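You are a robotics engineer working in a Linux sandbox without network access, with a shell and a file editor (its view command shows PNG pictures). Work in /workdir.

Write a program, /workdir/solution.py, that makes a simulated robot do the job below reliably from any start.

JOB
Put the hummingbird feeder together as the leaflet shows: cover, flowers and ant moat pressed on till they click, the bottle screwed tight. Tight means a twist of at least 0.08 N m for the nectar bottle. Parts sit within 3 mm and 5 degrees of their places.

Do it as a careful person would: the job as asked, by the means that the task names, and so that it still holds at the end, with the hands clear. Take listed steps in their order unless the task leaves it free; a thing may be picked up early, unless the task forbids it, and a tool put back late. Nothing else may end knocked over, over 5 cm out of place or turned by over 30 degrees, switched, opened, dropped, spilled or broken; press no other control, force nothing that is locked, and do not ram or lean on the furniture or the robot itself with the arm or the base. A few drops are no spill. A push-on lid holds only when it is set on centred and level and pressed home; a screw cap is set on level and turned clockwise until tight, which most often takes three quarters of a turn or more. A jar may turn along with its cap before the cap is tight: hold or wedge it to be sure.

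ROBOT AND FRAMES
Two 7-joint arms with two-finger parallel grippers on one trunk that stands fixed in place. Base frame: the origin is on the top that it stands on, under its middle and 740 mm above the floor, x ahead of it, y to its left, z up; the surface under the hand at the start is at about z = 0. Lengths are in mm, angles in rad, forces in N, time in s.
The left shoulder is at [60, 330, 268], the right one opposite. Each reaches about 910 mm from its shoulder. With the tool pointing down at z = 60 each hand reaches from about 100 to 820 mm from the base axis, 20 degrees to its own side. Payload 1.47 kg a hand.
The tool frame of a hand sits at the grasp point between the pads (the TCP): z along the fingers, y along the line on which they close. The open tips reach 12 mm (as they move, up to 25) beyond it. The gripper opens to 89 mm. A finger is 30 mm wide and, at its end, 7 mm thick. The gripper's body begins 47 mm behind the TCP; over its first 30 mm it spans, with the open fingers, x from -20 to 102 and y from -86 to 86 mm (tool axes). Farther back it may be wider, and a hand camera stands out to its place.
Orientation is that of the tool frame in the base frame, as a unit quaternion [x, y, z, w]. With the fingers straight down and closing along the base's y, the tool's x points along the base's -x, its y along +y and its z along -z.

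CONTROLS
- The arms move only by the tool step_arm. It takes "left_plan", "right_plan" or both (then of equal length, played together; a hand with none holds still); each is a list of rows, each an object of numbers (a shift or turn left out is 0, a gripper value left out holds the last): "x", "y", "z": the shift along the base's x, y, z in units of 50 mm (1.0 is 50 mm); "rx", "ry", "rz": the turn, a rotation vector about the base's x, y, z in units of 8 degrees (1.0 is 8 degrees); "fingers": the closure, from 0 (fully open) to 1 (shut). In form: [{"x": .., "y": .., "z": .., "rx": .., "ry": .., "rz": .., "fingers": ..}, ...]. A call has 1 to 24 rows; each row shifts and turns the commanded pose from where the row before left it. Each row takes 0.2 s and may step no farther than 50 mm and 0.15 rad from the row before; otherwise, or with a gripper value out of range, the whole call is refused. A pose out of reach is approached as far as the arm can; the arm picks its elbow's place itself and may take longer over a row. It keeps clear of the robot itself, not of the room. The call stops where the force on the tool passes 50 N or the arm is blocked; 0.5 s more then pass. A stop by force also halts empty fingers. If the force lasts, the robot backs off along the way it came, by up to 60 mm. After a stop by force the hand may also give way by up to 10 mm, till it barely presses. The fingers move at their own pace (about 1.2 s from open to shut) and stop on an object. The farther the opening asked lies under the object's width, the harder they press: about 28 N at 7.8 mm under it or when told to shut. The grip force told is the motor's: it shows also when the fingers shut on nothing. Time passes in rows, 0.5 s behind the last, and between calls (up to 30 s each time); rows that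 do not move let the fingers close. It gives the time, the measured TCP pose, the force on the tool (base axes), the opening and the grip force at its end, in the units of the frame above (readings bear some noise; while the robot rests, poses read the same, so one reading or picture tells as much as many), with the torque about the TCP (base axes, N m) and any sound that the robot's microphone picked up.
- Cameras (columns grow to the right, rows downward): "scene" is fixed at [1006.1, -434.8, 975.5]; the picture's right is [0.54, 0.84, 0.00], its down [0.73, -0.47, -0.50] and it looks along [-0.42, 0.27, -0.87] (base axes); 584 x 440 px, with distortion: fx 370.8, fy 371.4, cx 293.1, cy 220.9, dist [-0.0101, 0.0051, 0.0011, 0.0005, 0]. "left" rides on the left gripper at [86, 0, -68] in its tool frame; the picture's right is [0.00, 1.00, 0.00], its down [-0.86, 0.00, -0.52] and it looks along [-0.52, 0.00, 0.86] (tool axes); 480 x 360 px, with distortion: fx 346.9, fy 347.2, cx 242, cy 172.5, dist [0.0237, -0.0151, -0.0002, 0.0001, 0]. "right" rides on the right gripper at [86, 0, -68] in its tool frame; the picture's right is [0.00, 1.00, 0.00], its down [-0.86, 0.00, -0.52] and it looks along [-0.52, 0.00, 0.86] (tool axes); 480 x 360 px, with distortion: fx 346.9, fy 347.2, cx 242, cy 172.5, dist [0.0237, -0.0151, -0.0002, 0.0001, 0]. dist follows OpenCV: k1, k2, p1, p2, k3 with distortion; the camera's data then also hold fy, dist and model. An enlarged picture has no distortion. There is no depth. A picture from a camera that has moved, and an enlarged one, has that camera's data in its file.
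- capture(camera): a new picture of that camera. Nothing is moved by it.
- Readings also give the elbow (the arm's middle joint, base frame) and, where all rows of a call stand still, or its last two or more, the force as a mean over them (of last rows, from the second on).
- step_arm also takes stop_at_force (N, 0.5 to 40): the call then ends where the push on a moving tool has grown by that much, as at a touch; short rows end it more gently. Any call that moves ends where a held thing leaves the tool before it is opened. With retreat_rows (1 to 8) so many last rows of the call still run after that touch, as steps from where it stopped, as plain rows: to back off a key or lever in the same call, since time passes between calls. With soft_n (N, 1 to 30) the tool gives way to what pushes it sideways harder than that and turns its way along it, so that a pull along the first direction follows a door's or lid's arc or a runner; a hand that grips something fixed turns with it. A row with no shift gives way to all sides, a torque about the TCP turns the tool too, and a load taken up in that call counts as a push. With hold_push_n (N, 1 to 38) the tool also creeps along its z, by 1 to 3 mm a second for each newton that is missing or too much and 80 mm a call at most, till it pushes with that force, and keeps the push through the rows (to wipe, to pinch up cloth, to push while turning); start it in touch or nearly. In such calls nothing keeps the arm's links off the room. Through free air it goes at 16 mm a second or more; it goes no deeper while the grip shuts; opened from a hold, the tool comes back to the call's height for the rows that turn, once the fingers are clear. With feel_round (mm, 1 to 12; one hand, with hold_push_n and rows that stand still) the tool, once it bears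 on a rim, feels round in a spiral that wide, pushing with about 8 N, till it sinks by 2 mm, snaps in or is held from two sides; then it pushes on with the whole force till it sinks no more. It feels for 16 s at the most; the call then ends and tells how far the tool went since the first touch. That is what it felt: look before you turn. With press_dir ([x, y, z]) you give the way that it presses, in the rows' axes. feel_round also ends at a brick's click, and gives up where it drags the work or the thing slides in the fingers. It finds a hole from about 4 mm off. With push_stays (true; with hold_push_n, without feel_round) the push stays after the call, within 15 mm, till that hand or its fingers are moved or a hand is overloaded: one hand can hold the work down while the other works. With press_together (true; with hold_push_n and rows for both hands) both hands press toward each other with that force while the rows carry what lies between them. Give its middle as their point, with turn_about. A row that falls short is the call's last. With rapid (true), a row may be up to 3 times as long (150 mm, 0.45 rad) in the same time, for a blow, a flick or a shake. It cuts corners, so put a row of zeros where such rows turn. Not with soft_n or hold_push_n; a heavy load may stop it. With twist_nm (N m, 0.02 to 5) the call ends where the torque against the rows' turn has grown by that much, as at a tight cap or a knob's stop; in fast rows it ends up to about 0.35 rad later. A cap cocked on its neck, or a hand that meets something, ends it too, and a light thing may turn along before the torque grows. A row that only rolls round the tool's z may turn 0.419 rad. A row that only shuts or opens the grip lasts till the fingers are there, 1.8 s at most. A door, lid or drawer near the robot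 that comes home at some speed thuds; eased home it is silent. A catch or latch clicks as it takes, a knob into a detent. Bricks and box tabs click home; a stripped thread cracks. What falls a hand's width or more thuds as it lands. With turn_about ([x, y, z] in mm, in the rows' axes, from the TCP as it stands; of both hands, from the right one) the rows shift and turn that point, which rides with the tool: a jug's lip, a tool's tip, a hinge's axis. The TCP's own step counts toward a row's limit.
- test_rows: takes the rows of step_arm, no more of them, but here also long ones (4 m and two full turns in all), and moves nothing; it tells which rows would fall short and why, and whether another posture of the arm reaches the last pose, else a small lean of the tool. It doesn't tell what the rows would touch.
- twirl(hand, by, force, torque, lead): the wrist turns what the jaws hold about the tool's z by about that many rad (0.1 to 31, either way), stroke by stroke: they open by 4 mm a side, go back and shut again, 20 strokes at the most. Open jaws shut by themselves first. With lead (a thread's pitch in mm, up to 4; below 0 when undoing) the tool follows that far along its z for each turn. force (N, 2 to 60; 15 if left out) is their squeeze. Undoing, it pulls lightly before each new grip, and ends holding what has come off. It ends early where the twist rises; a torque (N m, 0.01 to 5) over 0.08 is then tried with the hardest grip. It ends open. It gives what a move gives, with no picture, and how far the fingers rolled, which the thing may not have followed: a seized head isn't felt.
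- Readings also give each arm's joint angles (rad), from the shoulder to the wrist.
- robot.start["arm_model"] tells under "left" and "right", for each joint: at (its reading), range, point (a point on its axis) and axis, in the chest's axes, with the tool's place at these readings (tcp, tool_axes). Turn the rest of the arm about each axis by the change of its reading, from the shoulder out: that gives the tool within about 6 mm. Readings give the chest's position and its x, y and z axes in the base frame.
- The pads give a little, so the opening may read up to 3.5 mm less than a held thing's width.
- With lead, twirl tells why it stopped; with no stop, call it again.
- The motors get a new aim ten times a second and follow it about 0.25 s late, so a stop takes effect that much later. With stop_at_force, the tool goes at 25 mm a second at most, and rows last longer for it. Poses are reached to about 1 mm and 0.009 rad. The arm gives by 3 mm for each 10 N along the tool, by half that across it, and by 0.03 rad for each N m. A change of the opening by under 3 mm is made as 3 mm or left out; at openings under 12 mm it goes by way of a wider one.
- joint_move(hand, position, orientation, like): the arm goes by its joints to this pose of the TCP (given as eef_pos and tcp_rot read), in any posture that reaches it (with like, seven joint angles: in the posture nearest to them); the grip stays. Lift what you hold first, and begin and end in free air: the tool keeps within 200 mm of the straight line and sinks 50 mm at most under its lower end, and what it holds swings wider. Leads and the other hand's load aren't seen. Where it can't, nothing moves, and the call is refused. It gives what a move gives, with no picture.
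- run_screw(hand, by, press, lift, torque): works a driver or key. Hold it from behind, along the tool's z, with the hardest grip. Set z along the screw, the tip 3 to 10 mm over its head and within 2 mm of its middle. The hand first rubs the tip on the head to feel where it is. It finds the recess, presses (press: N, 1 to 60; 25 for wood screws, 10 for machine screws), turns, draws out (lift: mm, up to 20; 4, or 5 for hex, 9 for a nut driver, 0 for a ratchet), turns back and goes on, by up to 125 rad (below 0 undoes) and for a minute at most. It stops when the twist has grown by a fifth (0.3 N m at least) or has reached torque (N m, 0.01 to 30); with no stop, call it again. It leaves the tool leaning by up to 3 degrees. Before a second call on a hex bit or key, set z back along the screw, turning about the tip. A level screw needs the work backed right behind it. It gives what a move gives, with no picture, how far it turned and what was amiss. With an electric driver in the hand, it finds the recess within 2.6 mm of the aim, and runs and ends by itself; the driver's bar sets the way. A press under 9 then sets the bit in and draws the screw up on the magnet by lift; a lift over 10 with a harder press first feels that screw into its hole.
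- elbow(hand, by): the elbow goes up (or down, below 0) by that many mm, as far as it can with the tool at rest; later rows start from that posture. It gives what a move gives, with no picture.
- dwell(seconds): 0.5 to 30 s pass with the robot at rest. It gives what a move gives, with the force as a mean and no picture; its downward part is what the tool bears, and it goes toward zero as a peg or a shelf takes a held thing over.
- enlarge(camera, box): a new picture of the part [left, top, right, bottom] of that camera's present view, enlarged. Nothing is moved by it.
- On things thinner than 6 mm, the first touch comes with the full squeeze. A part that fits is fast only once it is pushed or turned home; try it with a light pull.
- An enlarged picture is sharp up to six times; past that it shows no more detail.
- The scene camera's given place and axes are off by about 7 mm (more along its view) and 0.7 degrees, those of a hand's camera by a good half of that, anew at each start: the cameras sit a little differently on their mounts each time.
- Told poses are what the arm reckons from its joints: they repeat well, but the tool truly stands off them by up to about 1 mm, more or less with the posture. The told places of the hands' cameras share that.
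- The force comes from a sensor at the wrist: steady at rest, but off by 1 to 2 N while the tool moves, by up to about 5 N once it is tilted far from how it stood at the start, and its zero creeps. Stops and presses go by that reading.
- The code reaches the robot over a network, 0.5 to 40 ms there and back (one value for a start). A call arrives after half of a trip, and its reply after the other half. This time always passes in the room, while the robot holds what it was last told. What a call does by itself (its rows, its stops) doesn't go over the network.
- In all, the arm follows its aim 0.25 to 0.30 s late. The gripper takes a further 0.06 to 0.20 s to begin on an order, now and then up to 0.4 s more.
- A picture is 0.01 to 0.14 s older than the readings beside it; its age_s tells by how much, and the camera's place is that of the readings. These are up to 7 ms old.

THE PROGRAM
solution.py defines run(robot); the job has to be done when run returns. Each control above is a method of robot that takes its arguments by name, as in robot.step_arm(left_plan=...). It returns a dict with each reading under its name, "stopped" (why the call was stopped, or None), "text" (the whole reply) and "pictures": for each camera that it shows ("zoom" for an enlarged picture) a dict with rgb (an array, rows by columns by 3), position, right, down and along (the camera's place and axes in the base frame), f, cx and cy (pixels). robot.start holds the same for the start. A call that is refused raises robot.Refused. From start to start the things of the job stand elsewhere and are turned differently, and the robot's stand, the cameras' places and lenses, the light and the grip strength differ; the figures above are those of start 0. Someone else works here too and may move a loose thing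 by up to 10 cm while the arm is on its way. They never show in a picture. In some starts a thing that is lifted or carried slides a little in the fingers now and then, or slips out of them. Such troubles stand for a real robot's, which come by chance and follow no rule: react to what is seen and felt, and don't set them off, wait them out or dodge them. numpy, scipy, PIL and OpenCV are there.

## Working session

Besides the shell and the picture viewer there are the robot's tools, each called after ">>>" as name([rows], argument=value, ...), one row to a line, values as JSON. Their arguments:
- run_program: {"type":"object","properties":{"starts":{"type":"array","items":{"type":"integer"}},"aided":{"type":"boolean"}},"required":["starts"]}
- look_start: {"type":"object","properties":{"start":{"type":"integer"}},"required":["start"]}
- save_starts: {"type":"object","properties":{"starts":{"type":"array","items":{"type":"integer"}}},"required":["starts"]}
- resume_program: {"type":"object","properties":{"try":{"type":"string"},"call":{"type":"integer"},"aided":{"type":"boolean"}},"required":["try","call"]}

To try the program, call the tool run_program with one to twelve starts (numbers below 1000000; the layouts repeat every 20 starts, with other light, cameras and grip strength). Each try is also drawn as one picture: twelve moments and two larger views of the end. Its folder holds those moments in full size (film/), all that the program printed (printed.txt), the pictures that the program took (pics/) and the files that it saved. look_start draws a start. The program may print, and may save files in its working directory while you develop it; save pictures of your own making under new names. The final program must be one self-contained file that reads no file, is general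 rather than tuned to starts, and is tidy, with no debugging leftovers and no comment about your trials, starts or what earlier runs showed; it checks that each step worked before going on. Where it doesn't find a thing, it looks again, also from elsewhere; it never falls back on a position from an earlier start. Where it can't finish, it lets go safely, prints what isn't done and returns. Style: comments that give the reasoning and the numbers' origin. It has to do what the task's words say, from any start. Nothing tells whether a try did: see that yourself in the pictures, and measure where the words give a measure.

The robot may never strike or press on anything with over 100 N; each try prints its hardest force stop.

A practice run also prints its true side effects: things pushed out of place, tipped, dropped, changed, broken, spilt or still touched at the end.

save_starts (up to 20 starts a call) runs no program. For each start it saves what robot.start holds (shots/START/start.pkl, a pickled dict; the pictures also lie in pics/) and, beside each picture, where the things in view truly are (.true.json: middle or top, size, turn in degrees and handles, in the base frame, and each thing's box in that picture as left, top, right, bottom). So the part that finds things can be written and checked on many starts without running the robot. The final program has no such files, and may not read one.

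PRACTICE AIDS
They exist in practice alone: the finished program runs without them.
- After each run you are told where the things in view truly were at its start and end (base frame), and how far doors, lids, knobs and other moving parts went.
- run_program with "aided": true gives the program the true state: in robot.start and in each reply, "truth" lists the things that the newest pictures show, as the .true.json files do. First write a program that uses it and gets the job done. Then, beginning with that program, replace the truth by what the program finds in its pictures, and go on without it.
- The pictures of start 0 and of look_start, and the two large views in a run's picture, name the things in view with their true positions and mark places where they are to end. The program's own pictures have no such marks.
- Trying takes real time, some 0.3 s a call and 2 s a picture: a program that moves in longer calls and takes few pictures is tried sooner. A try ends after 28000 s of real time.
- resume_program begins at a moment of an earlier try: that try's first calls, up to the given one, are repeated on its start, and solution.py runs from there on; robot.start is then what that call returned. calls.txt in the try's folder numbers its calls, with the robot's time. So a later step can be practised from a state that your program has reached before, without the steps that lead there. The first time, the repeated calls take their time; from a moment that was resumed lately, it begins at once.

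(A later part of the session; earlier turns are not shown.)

>>> run_program(starts=[20,23,26,27,28,30,31,32,33,36,38,39], aided=true)

```text
start 20: the program ran to its end; ended at 395 s after 325 calls; force stops 0; side effects: none; picture: runs/027_start20/film.png
truly, at the start (base frame, mm): feeder basin middle [432.0, -124.0, 20.0], turned -155.0 degrees; perch ring middle [656.0, -168.0, 10.0], turned -83.0 degrees; feeder cover middle [872.0, -249.0, 15.0], turned -59.0 degrees; plastic flower middle [-26.0, -193.0, 13.0], turned 152.0 degrees; plastic flower middle [145.0, -29.0, 13.0], turned -149.0 degrees; plastic flower middle [273.0, -170.0, 13.0], turned 105.0 degrees; plastic flower middle [255.0, -51.0, 11.0], turned -11.0 degrees; nectar bottle middle [43.0, -188.0, 29.0], turned -134.0 degrees; ant moat middle [253.0, 2.0, 28.0], turned -83.0 degrees; feeder leaflet middle [459.0, 313.0, 133.0], turned -4.0 degrees
truly, at the end (base frame, mm): feeder basin middle [436.0, -126.0, 20.0], turned -167.0 degrees; perch ring middle [435.0, -126.0, 28.0], turned -69.0 degrees; feeder cover middle [436.0, -126.0, 45.0], turned 169.0 degrees; plastic flower middle [412.0, -91.0, 58.0], turned -77.0 degrees; plastic flower middle [472.0, -103.0, 58.0], turned 124.0 degrees; plastic flower middle [460.0, -162.0, 58.0], turned 151.0 degrees; plastic flower middle [400.0, -150.0, 58.0], turned -177.0 degrees; nectar bottle middle [436.0, -126.0, 105.0], turned 2.0 degrees; ant moat middle [436.0, -126.0, 180.0], turned -60.0 degrees
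395 The feeder is assembled.

start 23: the program ran to its end; ended at 392 s after 322 calls; force stops 0; side effects: none; picture: runs/027_start23/film.png
truly, at the start (base frame, mm): feeder basin middle [377.0, -45.0, 20.0], turned -107.0 degrees; perch ring middle [614.0, 10.0, 10.0], turned 92.0 degrees; feeder cover middle [811.0, -223.0, 15.0], turned 89.0 degrees; plastic flower middle [-34.0, -161.0, 13.0], turned -63.0 degrees; plastic flower middle [193.0, -202.0, 13.0], turned 98.0 degrees; plastic flower middle [130.0, -188.0, 13.0], turned 43.0 degrees; plastic flower middle [87.0, -129.0, 24.0], turned 119.0 degrees; nectar bottle middle [142.0, 14.0, 27.0], turned 146.0 degrees; ant moat middle [242.0, 94.0, 28.0], turned -87.0 degrees; feeder leaflet middle [454.0, 196.0, 76.0], turned -48.0 degrees; drying board middle [110.0, -108.0, 28.0], turned 0.0 degrees
truly, at the end (base frame, mm): feeder basin middle [385.0, -216.0, 20.0], turned -109.0 degrees; perch ring middle [383.0, -216.0, 28.0], turned 116.0 degrees; feeder cover middle [385.0, -216.0, 45.0], turned 26.0 degrees; plastic flower middle [344.0, -202.0, 58.0], turned -64.0 degrees; plastic flower middle [371.0, -257.0, 58.0], turned 12.0 degrees; plastic flower middle [399.0, -175.0, 58.0], turned 54.0 degrees; plastic flower middle [425.0, -230.0, 58.0], turned 105.0 degrees; nectar bottle middle [385.0, -216.0, 105.0], turned 155.0 degrees; ant moat middle [385.0, -216.0, 180.0], turned -98.0 degrees
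173 the flowers: the flower is no longer as it was
392 The feeder is assembled.

start 26: the program ran to its end; ended at 417 s after 366 calls; force stops 0; side effects: none; picture: runs/027_start26/film.png
truly, at the start (base frame, mm): feeder basin middle [379.0, 250.0, 20.0], turned -126.0 degrees; perch ring middle [361.0, 22.0, 10.0], turned -93.0 degrees; feeder cover middle [170.0, -179.0, 15.0], turned 111.0 degrees; plastic flower middle [177.0, 438.0, 13.0], turned 167.0 degrees; plastic flower middle [173.0, 613.0, 25.0], turned -85.0 degrees; plastic flower middle [298.0, 463.0, 13.0], turned -90.0 degrees; plastic flower middle [151.0, 118.0, 13.0], turned 46.0 degrees; nectar bottle middle [116.0, 578.0, 27.0], turned 74.0 degrees; ant moat middle [392.0, 459.0, 28.0], turned 48.0 degrees; drying board middle [216.0, 542.0, 28.0], turned -83.0 degrees; feeder leaflet middle [632.0, 265.0, 133.0], turned -85.0 degrees
truly, at the end (base frame, mm): feeder basin middle [353.0, 241.0, 20.0], turned -128.0 degrees; perch ring middle [353.0, 243.0, 28.0], turned -84.0 degrees; feeder cover middle [353.0, 241.0, 45.0], turned 149.0 degrees; plastic flower middle [312.0, 231.0, 58.0], turned 168.0 degrees; plastic flower middle [395.0, 252.0, 58.0], turned -75.0 degrees; plastic flower middle [343.0, 283.0, 58.0], turned 126.0 degrees; plastic flower middle [364.0, 200.0, 58.0], turned 20.0 degrees; nectar bottle middle [353.0, 241.0, 105.0], turned 103.0 degrees; ant moat middle [353.0, 241.0, 180.0], turned -2.0 degrees
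71 the ring: the ring is no longer as it was
301 the bottle: the bottle does not go in
417 The feeder is assembled.

start 27: the program ran to its end; ended at 315 s after 269 calls; force stops 0; side effects: none; picture: runs/027_start27/film.png
truly, at the start (base frame, mm): feeder basin middle [253.0, 237.0, 20.0], turned -7.0 degrees; perch ring middle [271.0, -3.0, 10.0], turned -113.0 degrees; feeder cover middle [390.0, -227.0, 15.0], turned -155.0 degrees; plastic flower middle [254.0, 572.0, 25.0], turned -39.0 degrees; plastic flower middle [120.0, 601.0, 13.0], turned 96.0 degrees; plastic flower middle [333.0, 579.0, 13.0], turned 88.0 degrees; plastic flower middle [384.0, 269.0, 13.0], turned 7.0 degrees; nectar bottle middle [116.0, 763.0, 27.0], turned -165.0 degrees; ant moat middle [357.0, 405.0, 28.0], turned 65.0 degrees; feeder leaflet middle [568.0, 170.0, 133.0], turned -106.0 degrees; drying board middle [231.0, 561.0, 28.0], turned -92.0 degrees
truly, at the end (base frame, mm): feeder basin middle [262.0, 227.0, 20.0], turned -24.0 degrees; perch ring middle [262.0, 228.0, 28.0], turned -53.0 degrees; feeder cover middle [262.0, 227.0, 45.0], turned -107.0 degrees; plastic flower middle [282.0, 189.0, 58.0], turned -67.0 degrees; plastic flower middle [224.0, 207.0, 58.0], turned -36.0 degrees; plastic flower middle [241.0, 265.0, 58.0], turned 102.0 degrees; plastic flower middle [299.0, 248.0, 58.0], turned -10.0 degrees; nectar bottle middle [262.0, 227.0, 105.0], turned 131.0 degrees; ant moat middle [262.0, 227.0, 180.0], turned 10.0 degrees
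51 the ring: the ring is no longer as it was
315 The feeder is assembled.

start 28: the program ran to its end; ended at 312 s after 257 calls; force stops 0; side effects: none; picture: runs/027_start28/film.png
truly, at the start (base frame, mm): feeder basin middle [476.0, -63.0, 20.0], turned -170.0 degrees; perch ring middle [420.0, 220.0, 10.0], turned -166.0 degrees; feeder cover middle [191.0, -55.0, 15.0], turned -66.0 degrees; plastic flower middle [547.0, 259.0, 11.0], turned 87.0 degrees; plastic flower middle [548.0, 66.0, 13.0], turned 108.0 degrees; plastic flower middle [610.0, 189.0, 12.0], turned -55.0 degrees; plastic flower middle [584.0, 304.0, 13.0], turned -142.0 degrees; nectar bottle middle [856.0, 293.0, 27.0], turned -137.0 degrees; ant moat middle [734.0, 71.0, 28.0], turned -25.0 degrees; feeder leaflet middle [575.0, -305.0, 133.0], turned 172.0 degrees; drying board middle [756.0, 232.0, 28.0], turned 174.0 degrees
truly, at the end (base frame, mm): feeder basin middle [478.0, -64.0, 20.0], turned -172.0 degrees; perch ring middle [477.0, -64.0, 28.0], turned 167.0 degrees; feeder cover middle [478.0, -64.0, 45.0], turned -47.0 degrees; plastic flower middle [521.0, -65.0, 58.0], turned 128.0 degrees; plastic flower middle [479.0, -21.0, 58.0], turned 78.0 degrees; plastic flower middle [477.0, -107.0, 58.0], turned -145.0 degrees; plastic flower middle [435.0, -63.0, 58.0], turned 96.0 degrees; nectar bottle middle [856.0, 293.0, 27.0], turned -137.0 degrees; ant moat middle [734.0, 71.0, 28.0], turned -25.0 degrees
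271 the bottle: the right arm was stopped: stopped (right hand): the arm was blocked (forearm on something outside); the commanded pose is now the measured one
276 the bottle: the right arm was stopped: stopped (right hand): the arm was blocked (forearm on something outside); the commanded pose is now the measured one
281 the bottle: the right arm was stopped: stopped (right hand): the arm was blocked (forearm on something outside); the commanded pose is now the measured one
286 the bottle: the right arm was stopped: stopped (right hand): the arm was blocked (forearm on something outside); the commanded pose is now the measured one
291 the bottle: the right arm was stopped: stopped (right hand): the arm was blocked (upper arm on something outside); the commanded pose is now the measured one
296 the bottle: the right arm was stopped: stopped (right hand): the arm was blocked (forearm on something outside); the commanded pose is now the measured one
302 the bottle: the right arm was stopped: stopped (right hand): the arm was blocked (upper arm on something outside); the commanded pose is now the measured one
305 the bottle: the right arm was stopped: stopped (right hand): the arm was blocked (forearm on something outside); the commanded pose is now the measured one
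307 clearing the hands: the right arm was stopped: stopped (right hand): the arm was blocked (forearm on something outside); the commanded pose is now the measured one
312 Not done: the bottle, the ant moat

start 30: the program ran to its end; ended at 335 s after 291 calls; force stops 0; side effects: none; picture: runs/027_start30/film.png
truly, at the start (base frame, mm): feeder basin middle [413.0, 233.0, 20.0], turned 2.0 degrees; perch ring middle [350.0, 40.0, 10.0], turned -6.0 degrees; feeder cover middle [313.0, -189.0, 15.0], turned 179.0 degrees; plastic flower middle [281.0, 266.0, 13.0], turned -21.0 degrees; plastic flower middle [388.0, 432.0, 13.0], turned -173.0 degrees; plastic flower middle [210.0, 274.0, 13.0], turned 34.0 degrees; plastic flower middle [214.0, 163.0, 13.0], turned 70.0 degrees; nectar bottle middle [138.0, 620.0, 27.0], turned 104.0 degrees; ant moat middle [383.0, 551.0, 28.0], turned 171.0 degrees; drying board middle [240.0, 498.0, 28.0], turned -90.0 degrees; feeder leaflet middle [634.0, 269.0, 133.0], turned -94.0 degrees
truly, at the end (base frame, mm): feeder basin middle [420.0, 230.0, 20.0], turned -5.0 degrees; perch ring middle [420.0, 231.0, 28.0], turned 13.0 degrees; feeder cover middle [420.0, 230.0, 45.0], turned -142.0 degrees; plastic flower middle [415.0, 187.0, 58.0], turned -74.0 degrees; plastic flower middle [426.0, 273.0, 58.0], turned -180.0 degrees; plastic flower middle [378.0, 235.0, 58.0], turned -160.0 degrees; plastic flower middle [463.0, 225.0, 58.0], turned 132.0 degrees; nectar bottle middle [420.0, 230.0, 105.0], turned 93.0 degrees; ant moat middle [420.0, 230.0, 180.0], turned 118.0 degrees
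335 The feeder is assembled.

start 31: the program ran to its end; ended at 344 s after 312 calls; force stops 0; side effects: none; picture: runs/027_start31/film.png
truly, at the start (base frame, mm): feeder basin middle [422.0, 135.0, 20.0], turned 154.0 degrees; perch ring middle [212.0, -82.0, 10.0], turned 97.0 degrees; feeder cover middle [18.0, 148.0, 15.0], turned -92.0 degrees; plastic flower middle [588.0, -53.0, 13.0], turned -175.0 degrees; plastic flower middle [627.0, 29.0, 13.0], turned -93.0 degrees; plastic flower middle [365.0, -45.0, 13.0], turned -21.0 degrees; plastic flower middle [800.0, 172.0, 13.0], turned -164.0 degrees; nectar bottle middle [674.0, 193.0, 28.0], turned 138.0 degrees; ant moat middle [729.0, -130.0, 28.0], turned -64.0 degrees; feeder leaflet middle [560.0, -335.0, 133.0], turned 178.0 degrees
truly, at the end (base frame, mm): feeder basin middle [433.0, 136.0, 20.0], turned 145.0 degrees; perch ring middle [433.0, 137.0, 28.0], turned 35.0 degrees; feeder cover middle [433.0, 136.0, 45.0], turned -152.0 degrees; plastic flower middle [446.0, 177.0, 58.0], turned -153.0 degrees; plastic flower middle [420.0, 95.0, 58.0], turned -66.0 degrees; plastic flower middle [392.0, 149.0, 58.0], turned -53.0 degrees; plastic flower middle [474.0, 124.0, 58.0], turned 49.0 degrees; nectar bottle middle [433.0, 136.0, 105.0], turned 51.0 degrees; ant moat middle [433.0, 136.0, 180.0], turned -14.0 degrees
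100 the cover: the right hand finds no way there
344 The feeder is assembled.

start 32: the program ran to its end; ended at 708 s after 336 calls; force stops 0; side effects: none; picture: runs/027_start32/film.png
truly, at the start (base frame, mm): feeder basin middle [262.0, -205.0, 20.0], turned -50.0 degrees; perch ring middle [359.0, -416.0, 10.0], turned 141.0 degrees; feeder cover middle [583.0, -534.0, 15.0], turned 82.0 degrees; plastic flower middle [137.0, -273.0, 13.0], turned 80.0 degrees; plastic flower middle [324.0, -106.0, 13.0], turned -165.0 degrees; plastic flower middle [41.0, -228.0, 25.0], turned 164.0 degrees; plastic flower middle [150.0, 59.0, 13.0], turned 168.0 degrees; nectar bottle middle [171.0, -121.0, 27.0], turned -170.0 degrees; feeder leaflet middle [554.0, -62.0, 133.0], turned -49.0 degrees
truly, at the end (base frame, mm): feeder basin middle [387.0, -277.0, 20.0], turned -48.0 degrees; perch ring middle [388.0, -278.0, 28.0], turned 155.0 degrees; feeder cover middle [387.0, -277.0, 45.0], turned 114.0 degrees; plastic flower middle [371.0, -317.0, 58.0], turned 101.0 degrees; plastic flower middle [402.0, -236.0, 58.0], turned 175.0 degrees; plastic flower middle [-38.0, -247.0, 25.0], turned 153.0 degrees; plastic flower middle [346.0, -262.0, 58.0], turned 173.0 degrees; nectar bottle middle [235.0, -43.0, 27.0], turned 100.0 degrees; ant moat middle [221.0, 90.0, 28.0], turned 131.0 degrees; drying board middle [-121.0, -118.0, 28.0], turned -46.0 degrees
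55 the ring: the fingers met something on their way to the basin
217 the flowers: no hand gets at the flower
339 the flowers: no hand gets at the flower
458 the flowers: the flower has shifted out of this grip's reach
464 the flowers: the left hand finds no way there
485 the flowers: the left hand finds no way there
504 the flowers: the left hand finds no way there
515 the flowers: the left hand finds no way there
526 the flowers: the left hand finds no way there
536 the flowers: the left hand finds no way there
548 the flowers: the left hand finds no way there
559 the flowers: the left hand finds no way there
569 the flowers: the left hand finds no way there
580 the flowers: the left hand finds no way there
590 the flowers: the left hand finds no way there
601 the flowers: the left hand finds no way there
612 the flowers: the left hand finds no way there
623 clearing the hands: the left hand finds no way there
636 clearing the hands: the left hand finds no way there
648 clearing the hands: the left hand finds no way there
660 clearing the hands: the left hand finds no way there
672 clearing the hands: the left hand finds no way there
684 clearing the hands: the left hand finds no way there
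696 clearing the hands: the left hand finds no way there
708 clearing the hands: the left hand finds no way there
708 Not done: the flowers, the bottle, the ant moat

start 33: the program ran to its end; ended at 382 s after 312 calls; force stops 0; side effects: none; picture: runs/027_start33/film.png
truly, at the start (base frame, mm): feeder basin middle [349.0, 259.0, 20.0], turned 6.0 degrees; perch ring middle [295.0, 10.0, 10.0], turned 88.0 degrees; feeder cover middle [256.0, -197.0, 15.0], turned 59.0 degrees; plastic flower middle [376.0, 448.0, 13.0], turned -171.0 degrees; plastic flower middle [101.0, 558.0, 13.0], turned -118.0 degrees; plastic flower middle [277.0, 396.0, 11.0], turned -81.0 degrees; plastic flower middle [268.0, 369.0, 13.0], turned 51.0 degrees; nectar bottle middle [113.0, 686.0, 27.0], turned 102.0 degrees; ant moat middle [171.0, 215.0, 28.0], turned 158.0 degrees; drying board middle [238.0, 605.0, 28.0], turned -77.0 degrees; feeder leaflet middle [588.0, 273.0, 133.0], turned -96.0 degrees
truly, at the end (base frame, mm): feeder basin middle [332.0, 221.0, 20.0], turned -12.0 degrees; perch ring middle [332.0, 221.0, 28.0], turned 166.0 degrees; feeder cover middle [332.0, 221.0, 45.0], turned 102.0 degrees; plastic flower middle [355.0, 257.0, 58.0], turned 178.0 degrees; plastic flower middle [296.0, 245.0, 58.0], turned 145.0 degrees; plastic flower middle [368.0, 197.0, 58.0], turned -165.0 degrees; plastic flower middle [308.0, 185.0, 58.0], turned 26.0 degrees; nectar bottle middle [332.0, 221.0, 105.0], turned 53.0 degrees; ant moat middle [332.0, 221.0, 180.0], turned 140.0 degrees
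382 The feeder is assembled.

start 36: the program ran to its end; ended at 372 s after 317 calls; force stops 0; side effects: none; picture: runs/027_start36/film.png
truly, at the start (base frame, mm): feeder basin middle [334.0, 47.0, 20.0], turned -179.0 degrees; perch ring middle [575.0, -171.0, 10.0], turned -141.0 degrees; feeder cover middle [870.0, -19.0, 15.0], turned -153.0 degrees; plastic flower middle [33.0, -142.0, 25.0], turned -91.0 degrees; plastic flower middle [225.0, 69.0, 13.0], turned 138.0 degrees; plastic flower middle [78.0, -168.0, 13.0], turned 64.0 degrees; plastic flower middle [507.0, 4.0, 13.0], turned 143.0 degrees; nectar bottle middle [-20.0, -189.0, 29.0], turned -49.0 degrees; ant moat middle [129.0, 12.0, 28.0], turned -111.0 degrees; feeder leaflet middle [485.0, 309.0, 133.0], turned -5.0 degrees
truly, at the end (base frame, mm): feeder basin middle [392.0, 90.0, 20.0], turned 166.0 degrees; perch ring middle [391.0, 90.0, 28.0], turned -108.0 degrees; feeder cover middle [392.0, 90.0, 45.0], turned -36.0 degrees; plastic flower middle [399.0, 48.0, 58.0], turned 121.0 degrees; plastic flower middle [434.0, 97.0, 58.0], turned 109.0 degrees; plastic flower middle [349.0, 83.0, 58.0], turned 7.0 degrees; plastic flower middle [385.0, 133.0, 58.0], turned 131.0 degrees; nectar bottle middle [392.0, 90.0, 105.0], turned -10.0 degrees; ant moat middle [392.0, 90.0, 180.0], turned -76.0 degrees
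372 The feeder is assembled.

start 38: the program ran to its end; ended at 398 s after 326 calls; force stops 0; side effects: none; picture: runs/027_start38/film.png
truly, at the start (base frame, mm): feeder basin middle [500.0, -70.0, 20.0], turned 0.0 degrees; perch ring middle [699.0, -31.0, 10.0], turned 85.0 degrees; feeder cover middle [911.0, -180.0, 15.0], turned -168.0 degrees; plastic flower middle [221.0, 37.0, 13.0], turned 131.0 degrees; plastic flower middle [224.0, -38.0, 13.0], turned 87.0 degrees; plastic flower middle [425.0, 64.0, 13.0], turned 50.0 degrees; plastic flower middle [179.0, -206.0, 13.0], turned 8.0 degrees; ant moat middle [337.0, 6.0, 28.0], turned -67.0 degrees; feeder leaflet middle [500.0, 339.0, 133.0], turned 0.0 degrees; drying board middle [203.0, -110.0, 28.0], turned 0.0 degrees
truly, at the end (base frame, mm): feeder basin middle [510.0, -66.0, 20.0], turned -7.0 degrees; perch ring middle [511.0, -66.0, 28.0], turned 111.0 degrees; feeder cover middle [510.0, -66.0, 45.0], turned -89.0 degrees; plastic flower middle [541.0, -97.0, 58.0], turned -158.0 degrees; plastic flower middle [480.0, -97.0, 58.0], turned 70.0 degrees; plastic flower middle [541.0, -36.0, 58.0], turned -5.0 degrees; plastic flower middle [480.0, -36.0, 58.0], turned 53.0 degrees; nectar bottle middle [510.0, -66.0, 105.0], turned -50.0 degrees; ant moat middle [510.0, -66.0, 180.0], turned -88.0 degrees
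398 The feeder is assembled.

start 39: the program ran to its end; ended at 470 s after 371 calls; force stops 0; side effects: none; picture: runs/027_start39/film.png
truly, at the start (base frame, mm): feeder basin middle [254.0, 212.0, 20.0], turned -24.0 degrees; perch ring middle [356.0, -26.0, 10.0], turned -85.0 degrees; feeder cover middle [401.0, -244.0, 15.0], turned 105.0 degrees; plastic flower middle [157.0, 508.0, 13.0], turned 42.0 degrees; plastic flower middle [439.0, 398.0, 13.0], turned -150.0 degrees; plastic flower middle [167.0, 457.0, 13.0], turned 167.0 degrees; plastic flower middle [234.0, 513.0, 24.0], turned 4.0 degrees; nectar bottle middle [204.0, 616.0, 39.0], turned 23.0 degrees; ant moat middle [344.0, 454.0, 28.0], turned -85.0 degrees; feeder leaflet middle [579.0, 191.0, 133.0], turned -88.0 degrees; drying board middle [240.0, 498.0, 28.0], turned -90.0 degrees
truly, at the end (base frame, mm): feeder basin middle [338.0, 191.0, 20.0], turned -36.0 degrees; perch ring middle [338.0, 191.0, 28.0], turned -61.0 degrees; feeder cover middle [338.0, 191.0, 45.0], turned 113.0 degrees; plastic flower middle [298.0, 207.0, 58.0], turned -32.0 degrees; plastic flower middle [354.0, 231.0, 58.0], turned -120.0 degrees; plastic flower middle [322.0, 151.0, 58.0], turned -108.0 degrees; plastic flower middle [378.0, 175.0, 58.0], turned -58.0 degrees; nectar bottle middle [338.0, 191.0, 105.0], turned 142.0 degrees; ant moat middle [338.0, 191.0, 180.0], turned -136.0 degrees
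99 the cover: the right arm was stopped: stopped (right hand): the held thing left the tool; the commanded pose is now the measured one
121 the cover: the cover slipped out
268 the flowers: the fingers met something on their way to the flower
470 The feeder is assembled.
```

```bash
cd /workdir; wc -l src/*.py; ls runs | tail -20; cat dev/lg.sh
```

```text
    99 src/10_base.py
   311 src/20_arm.py
   132 src/30_view.py
   114 src/32_shapes.py
   112 src/33_kinds.py
   125 src/34_fit.py
   255 src/36_find.py
   258 src/40_rig.py
   343 src/50_table.py
   607 src/60_job.py
  2356 total
026_start15
026_start16
026_start17
026_start2
026_start3
026_start4
026_start5
026_start9
027_start20
027_start23
027_start26
027_start27
027_start28
027_start30
027_start31
027_start32
027_start33
027_start36
027_start38
027_start39
#!/bin/bash
# lg.sh run from to [width]
awk -v a=$2 -v b=$3 '$1+0>=a && $1+0<=b' /workdir/runs/$1/log.txt | sed 's/  */ /g; s/\[ /[/g; s/STOP stopped.*hand): the force on the tool changed.*/TOUCH/; s/ Tz [-0-9.]*//; s/array//' | cut -c1-${4:-140}
```

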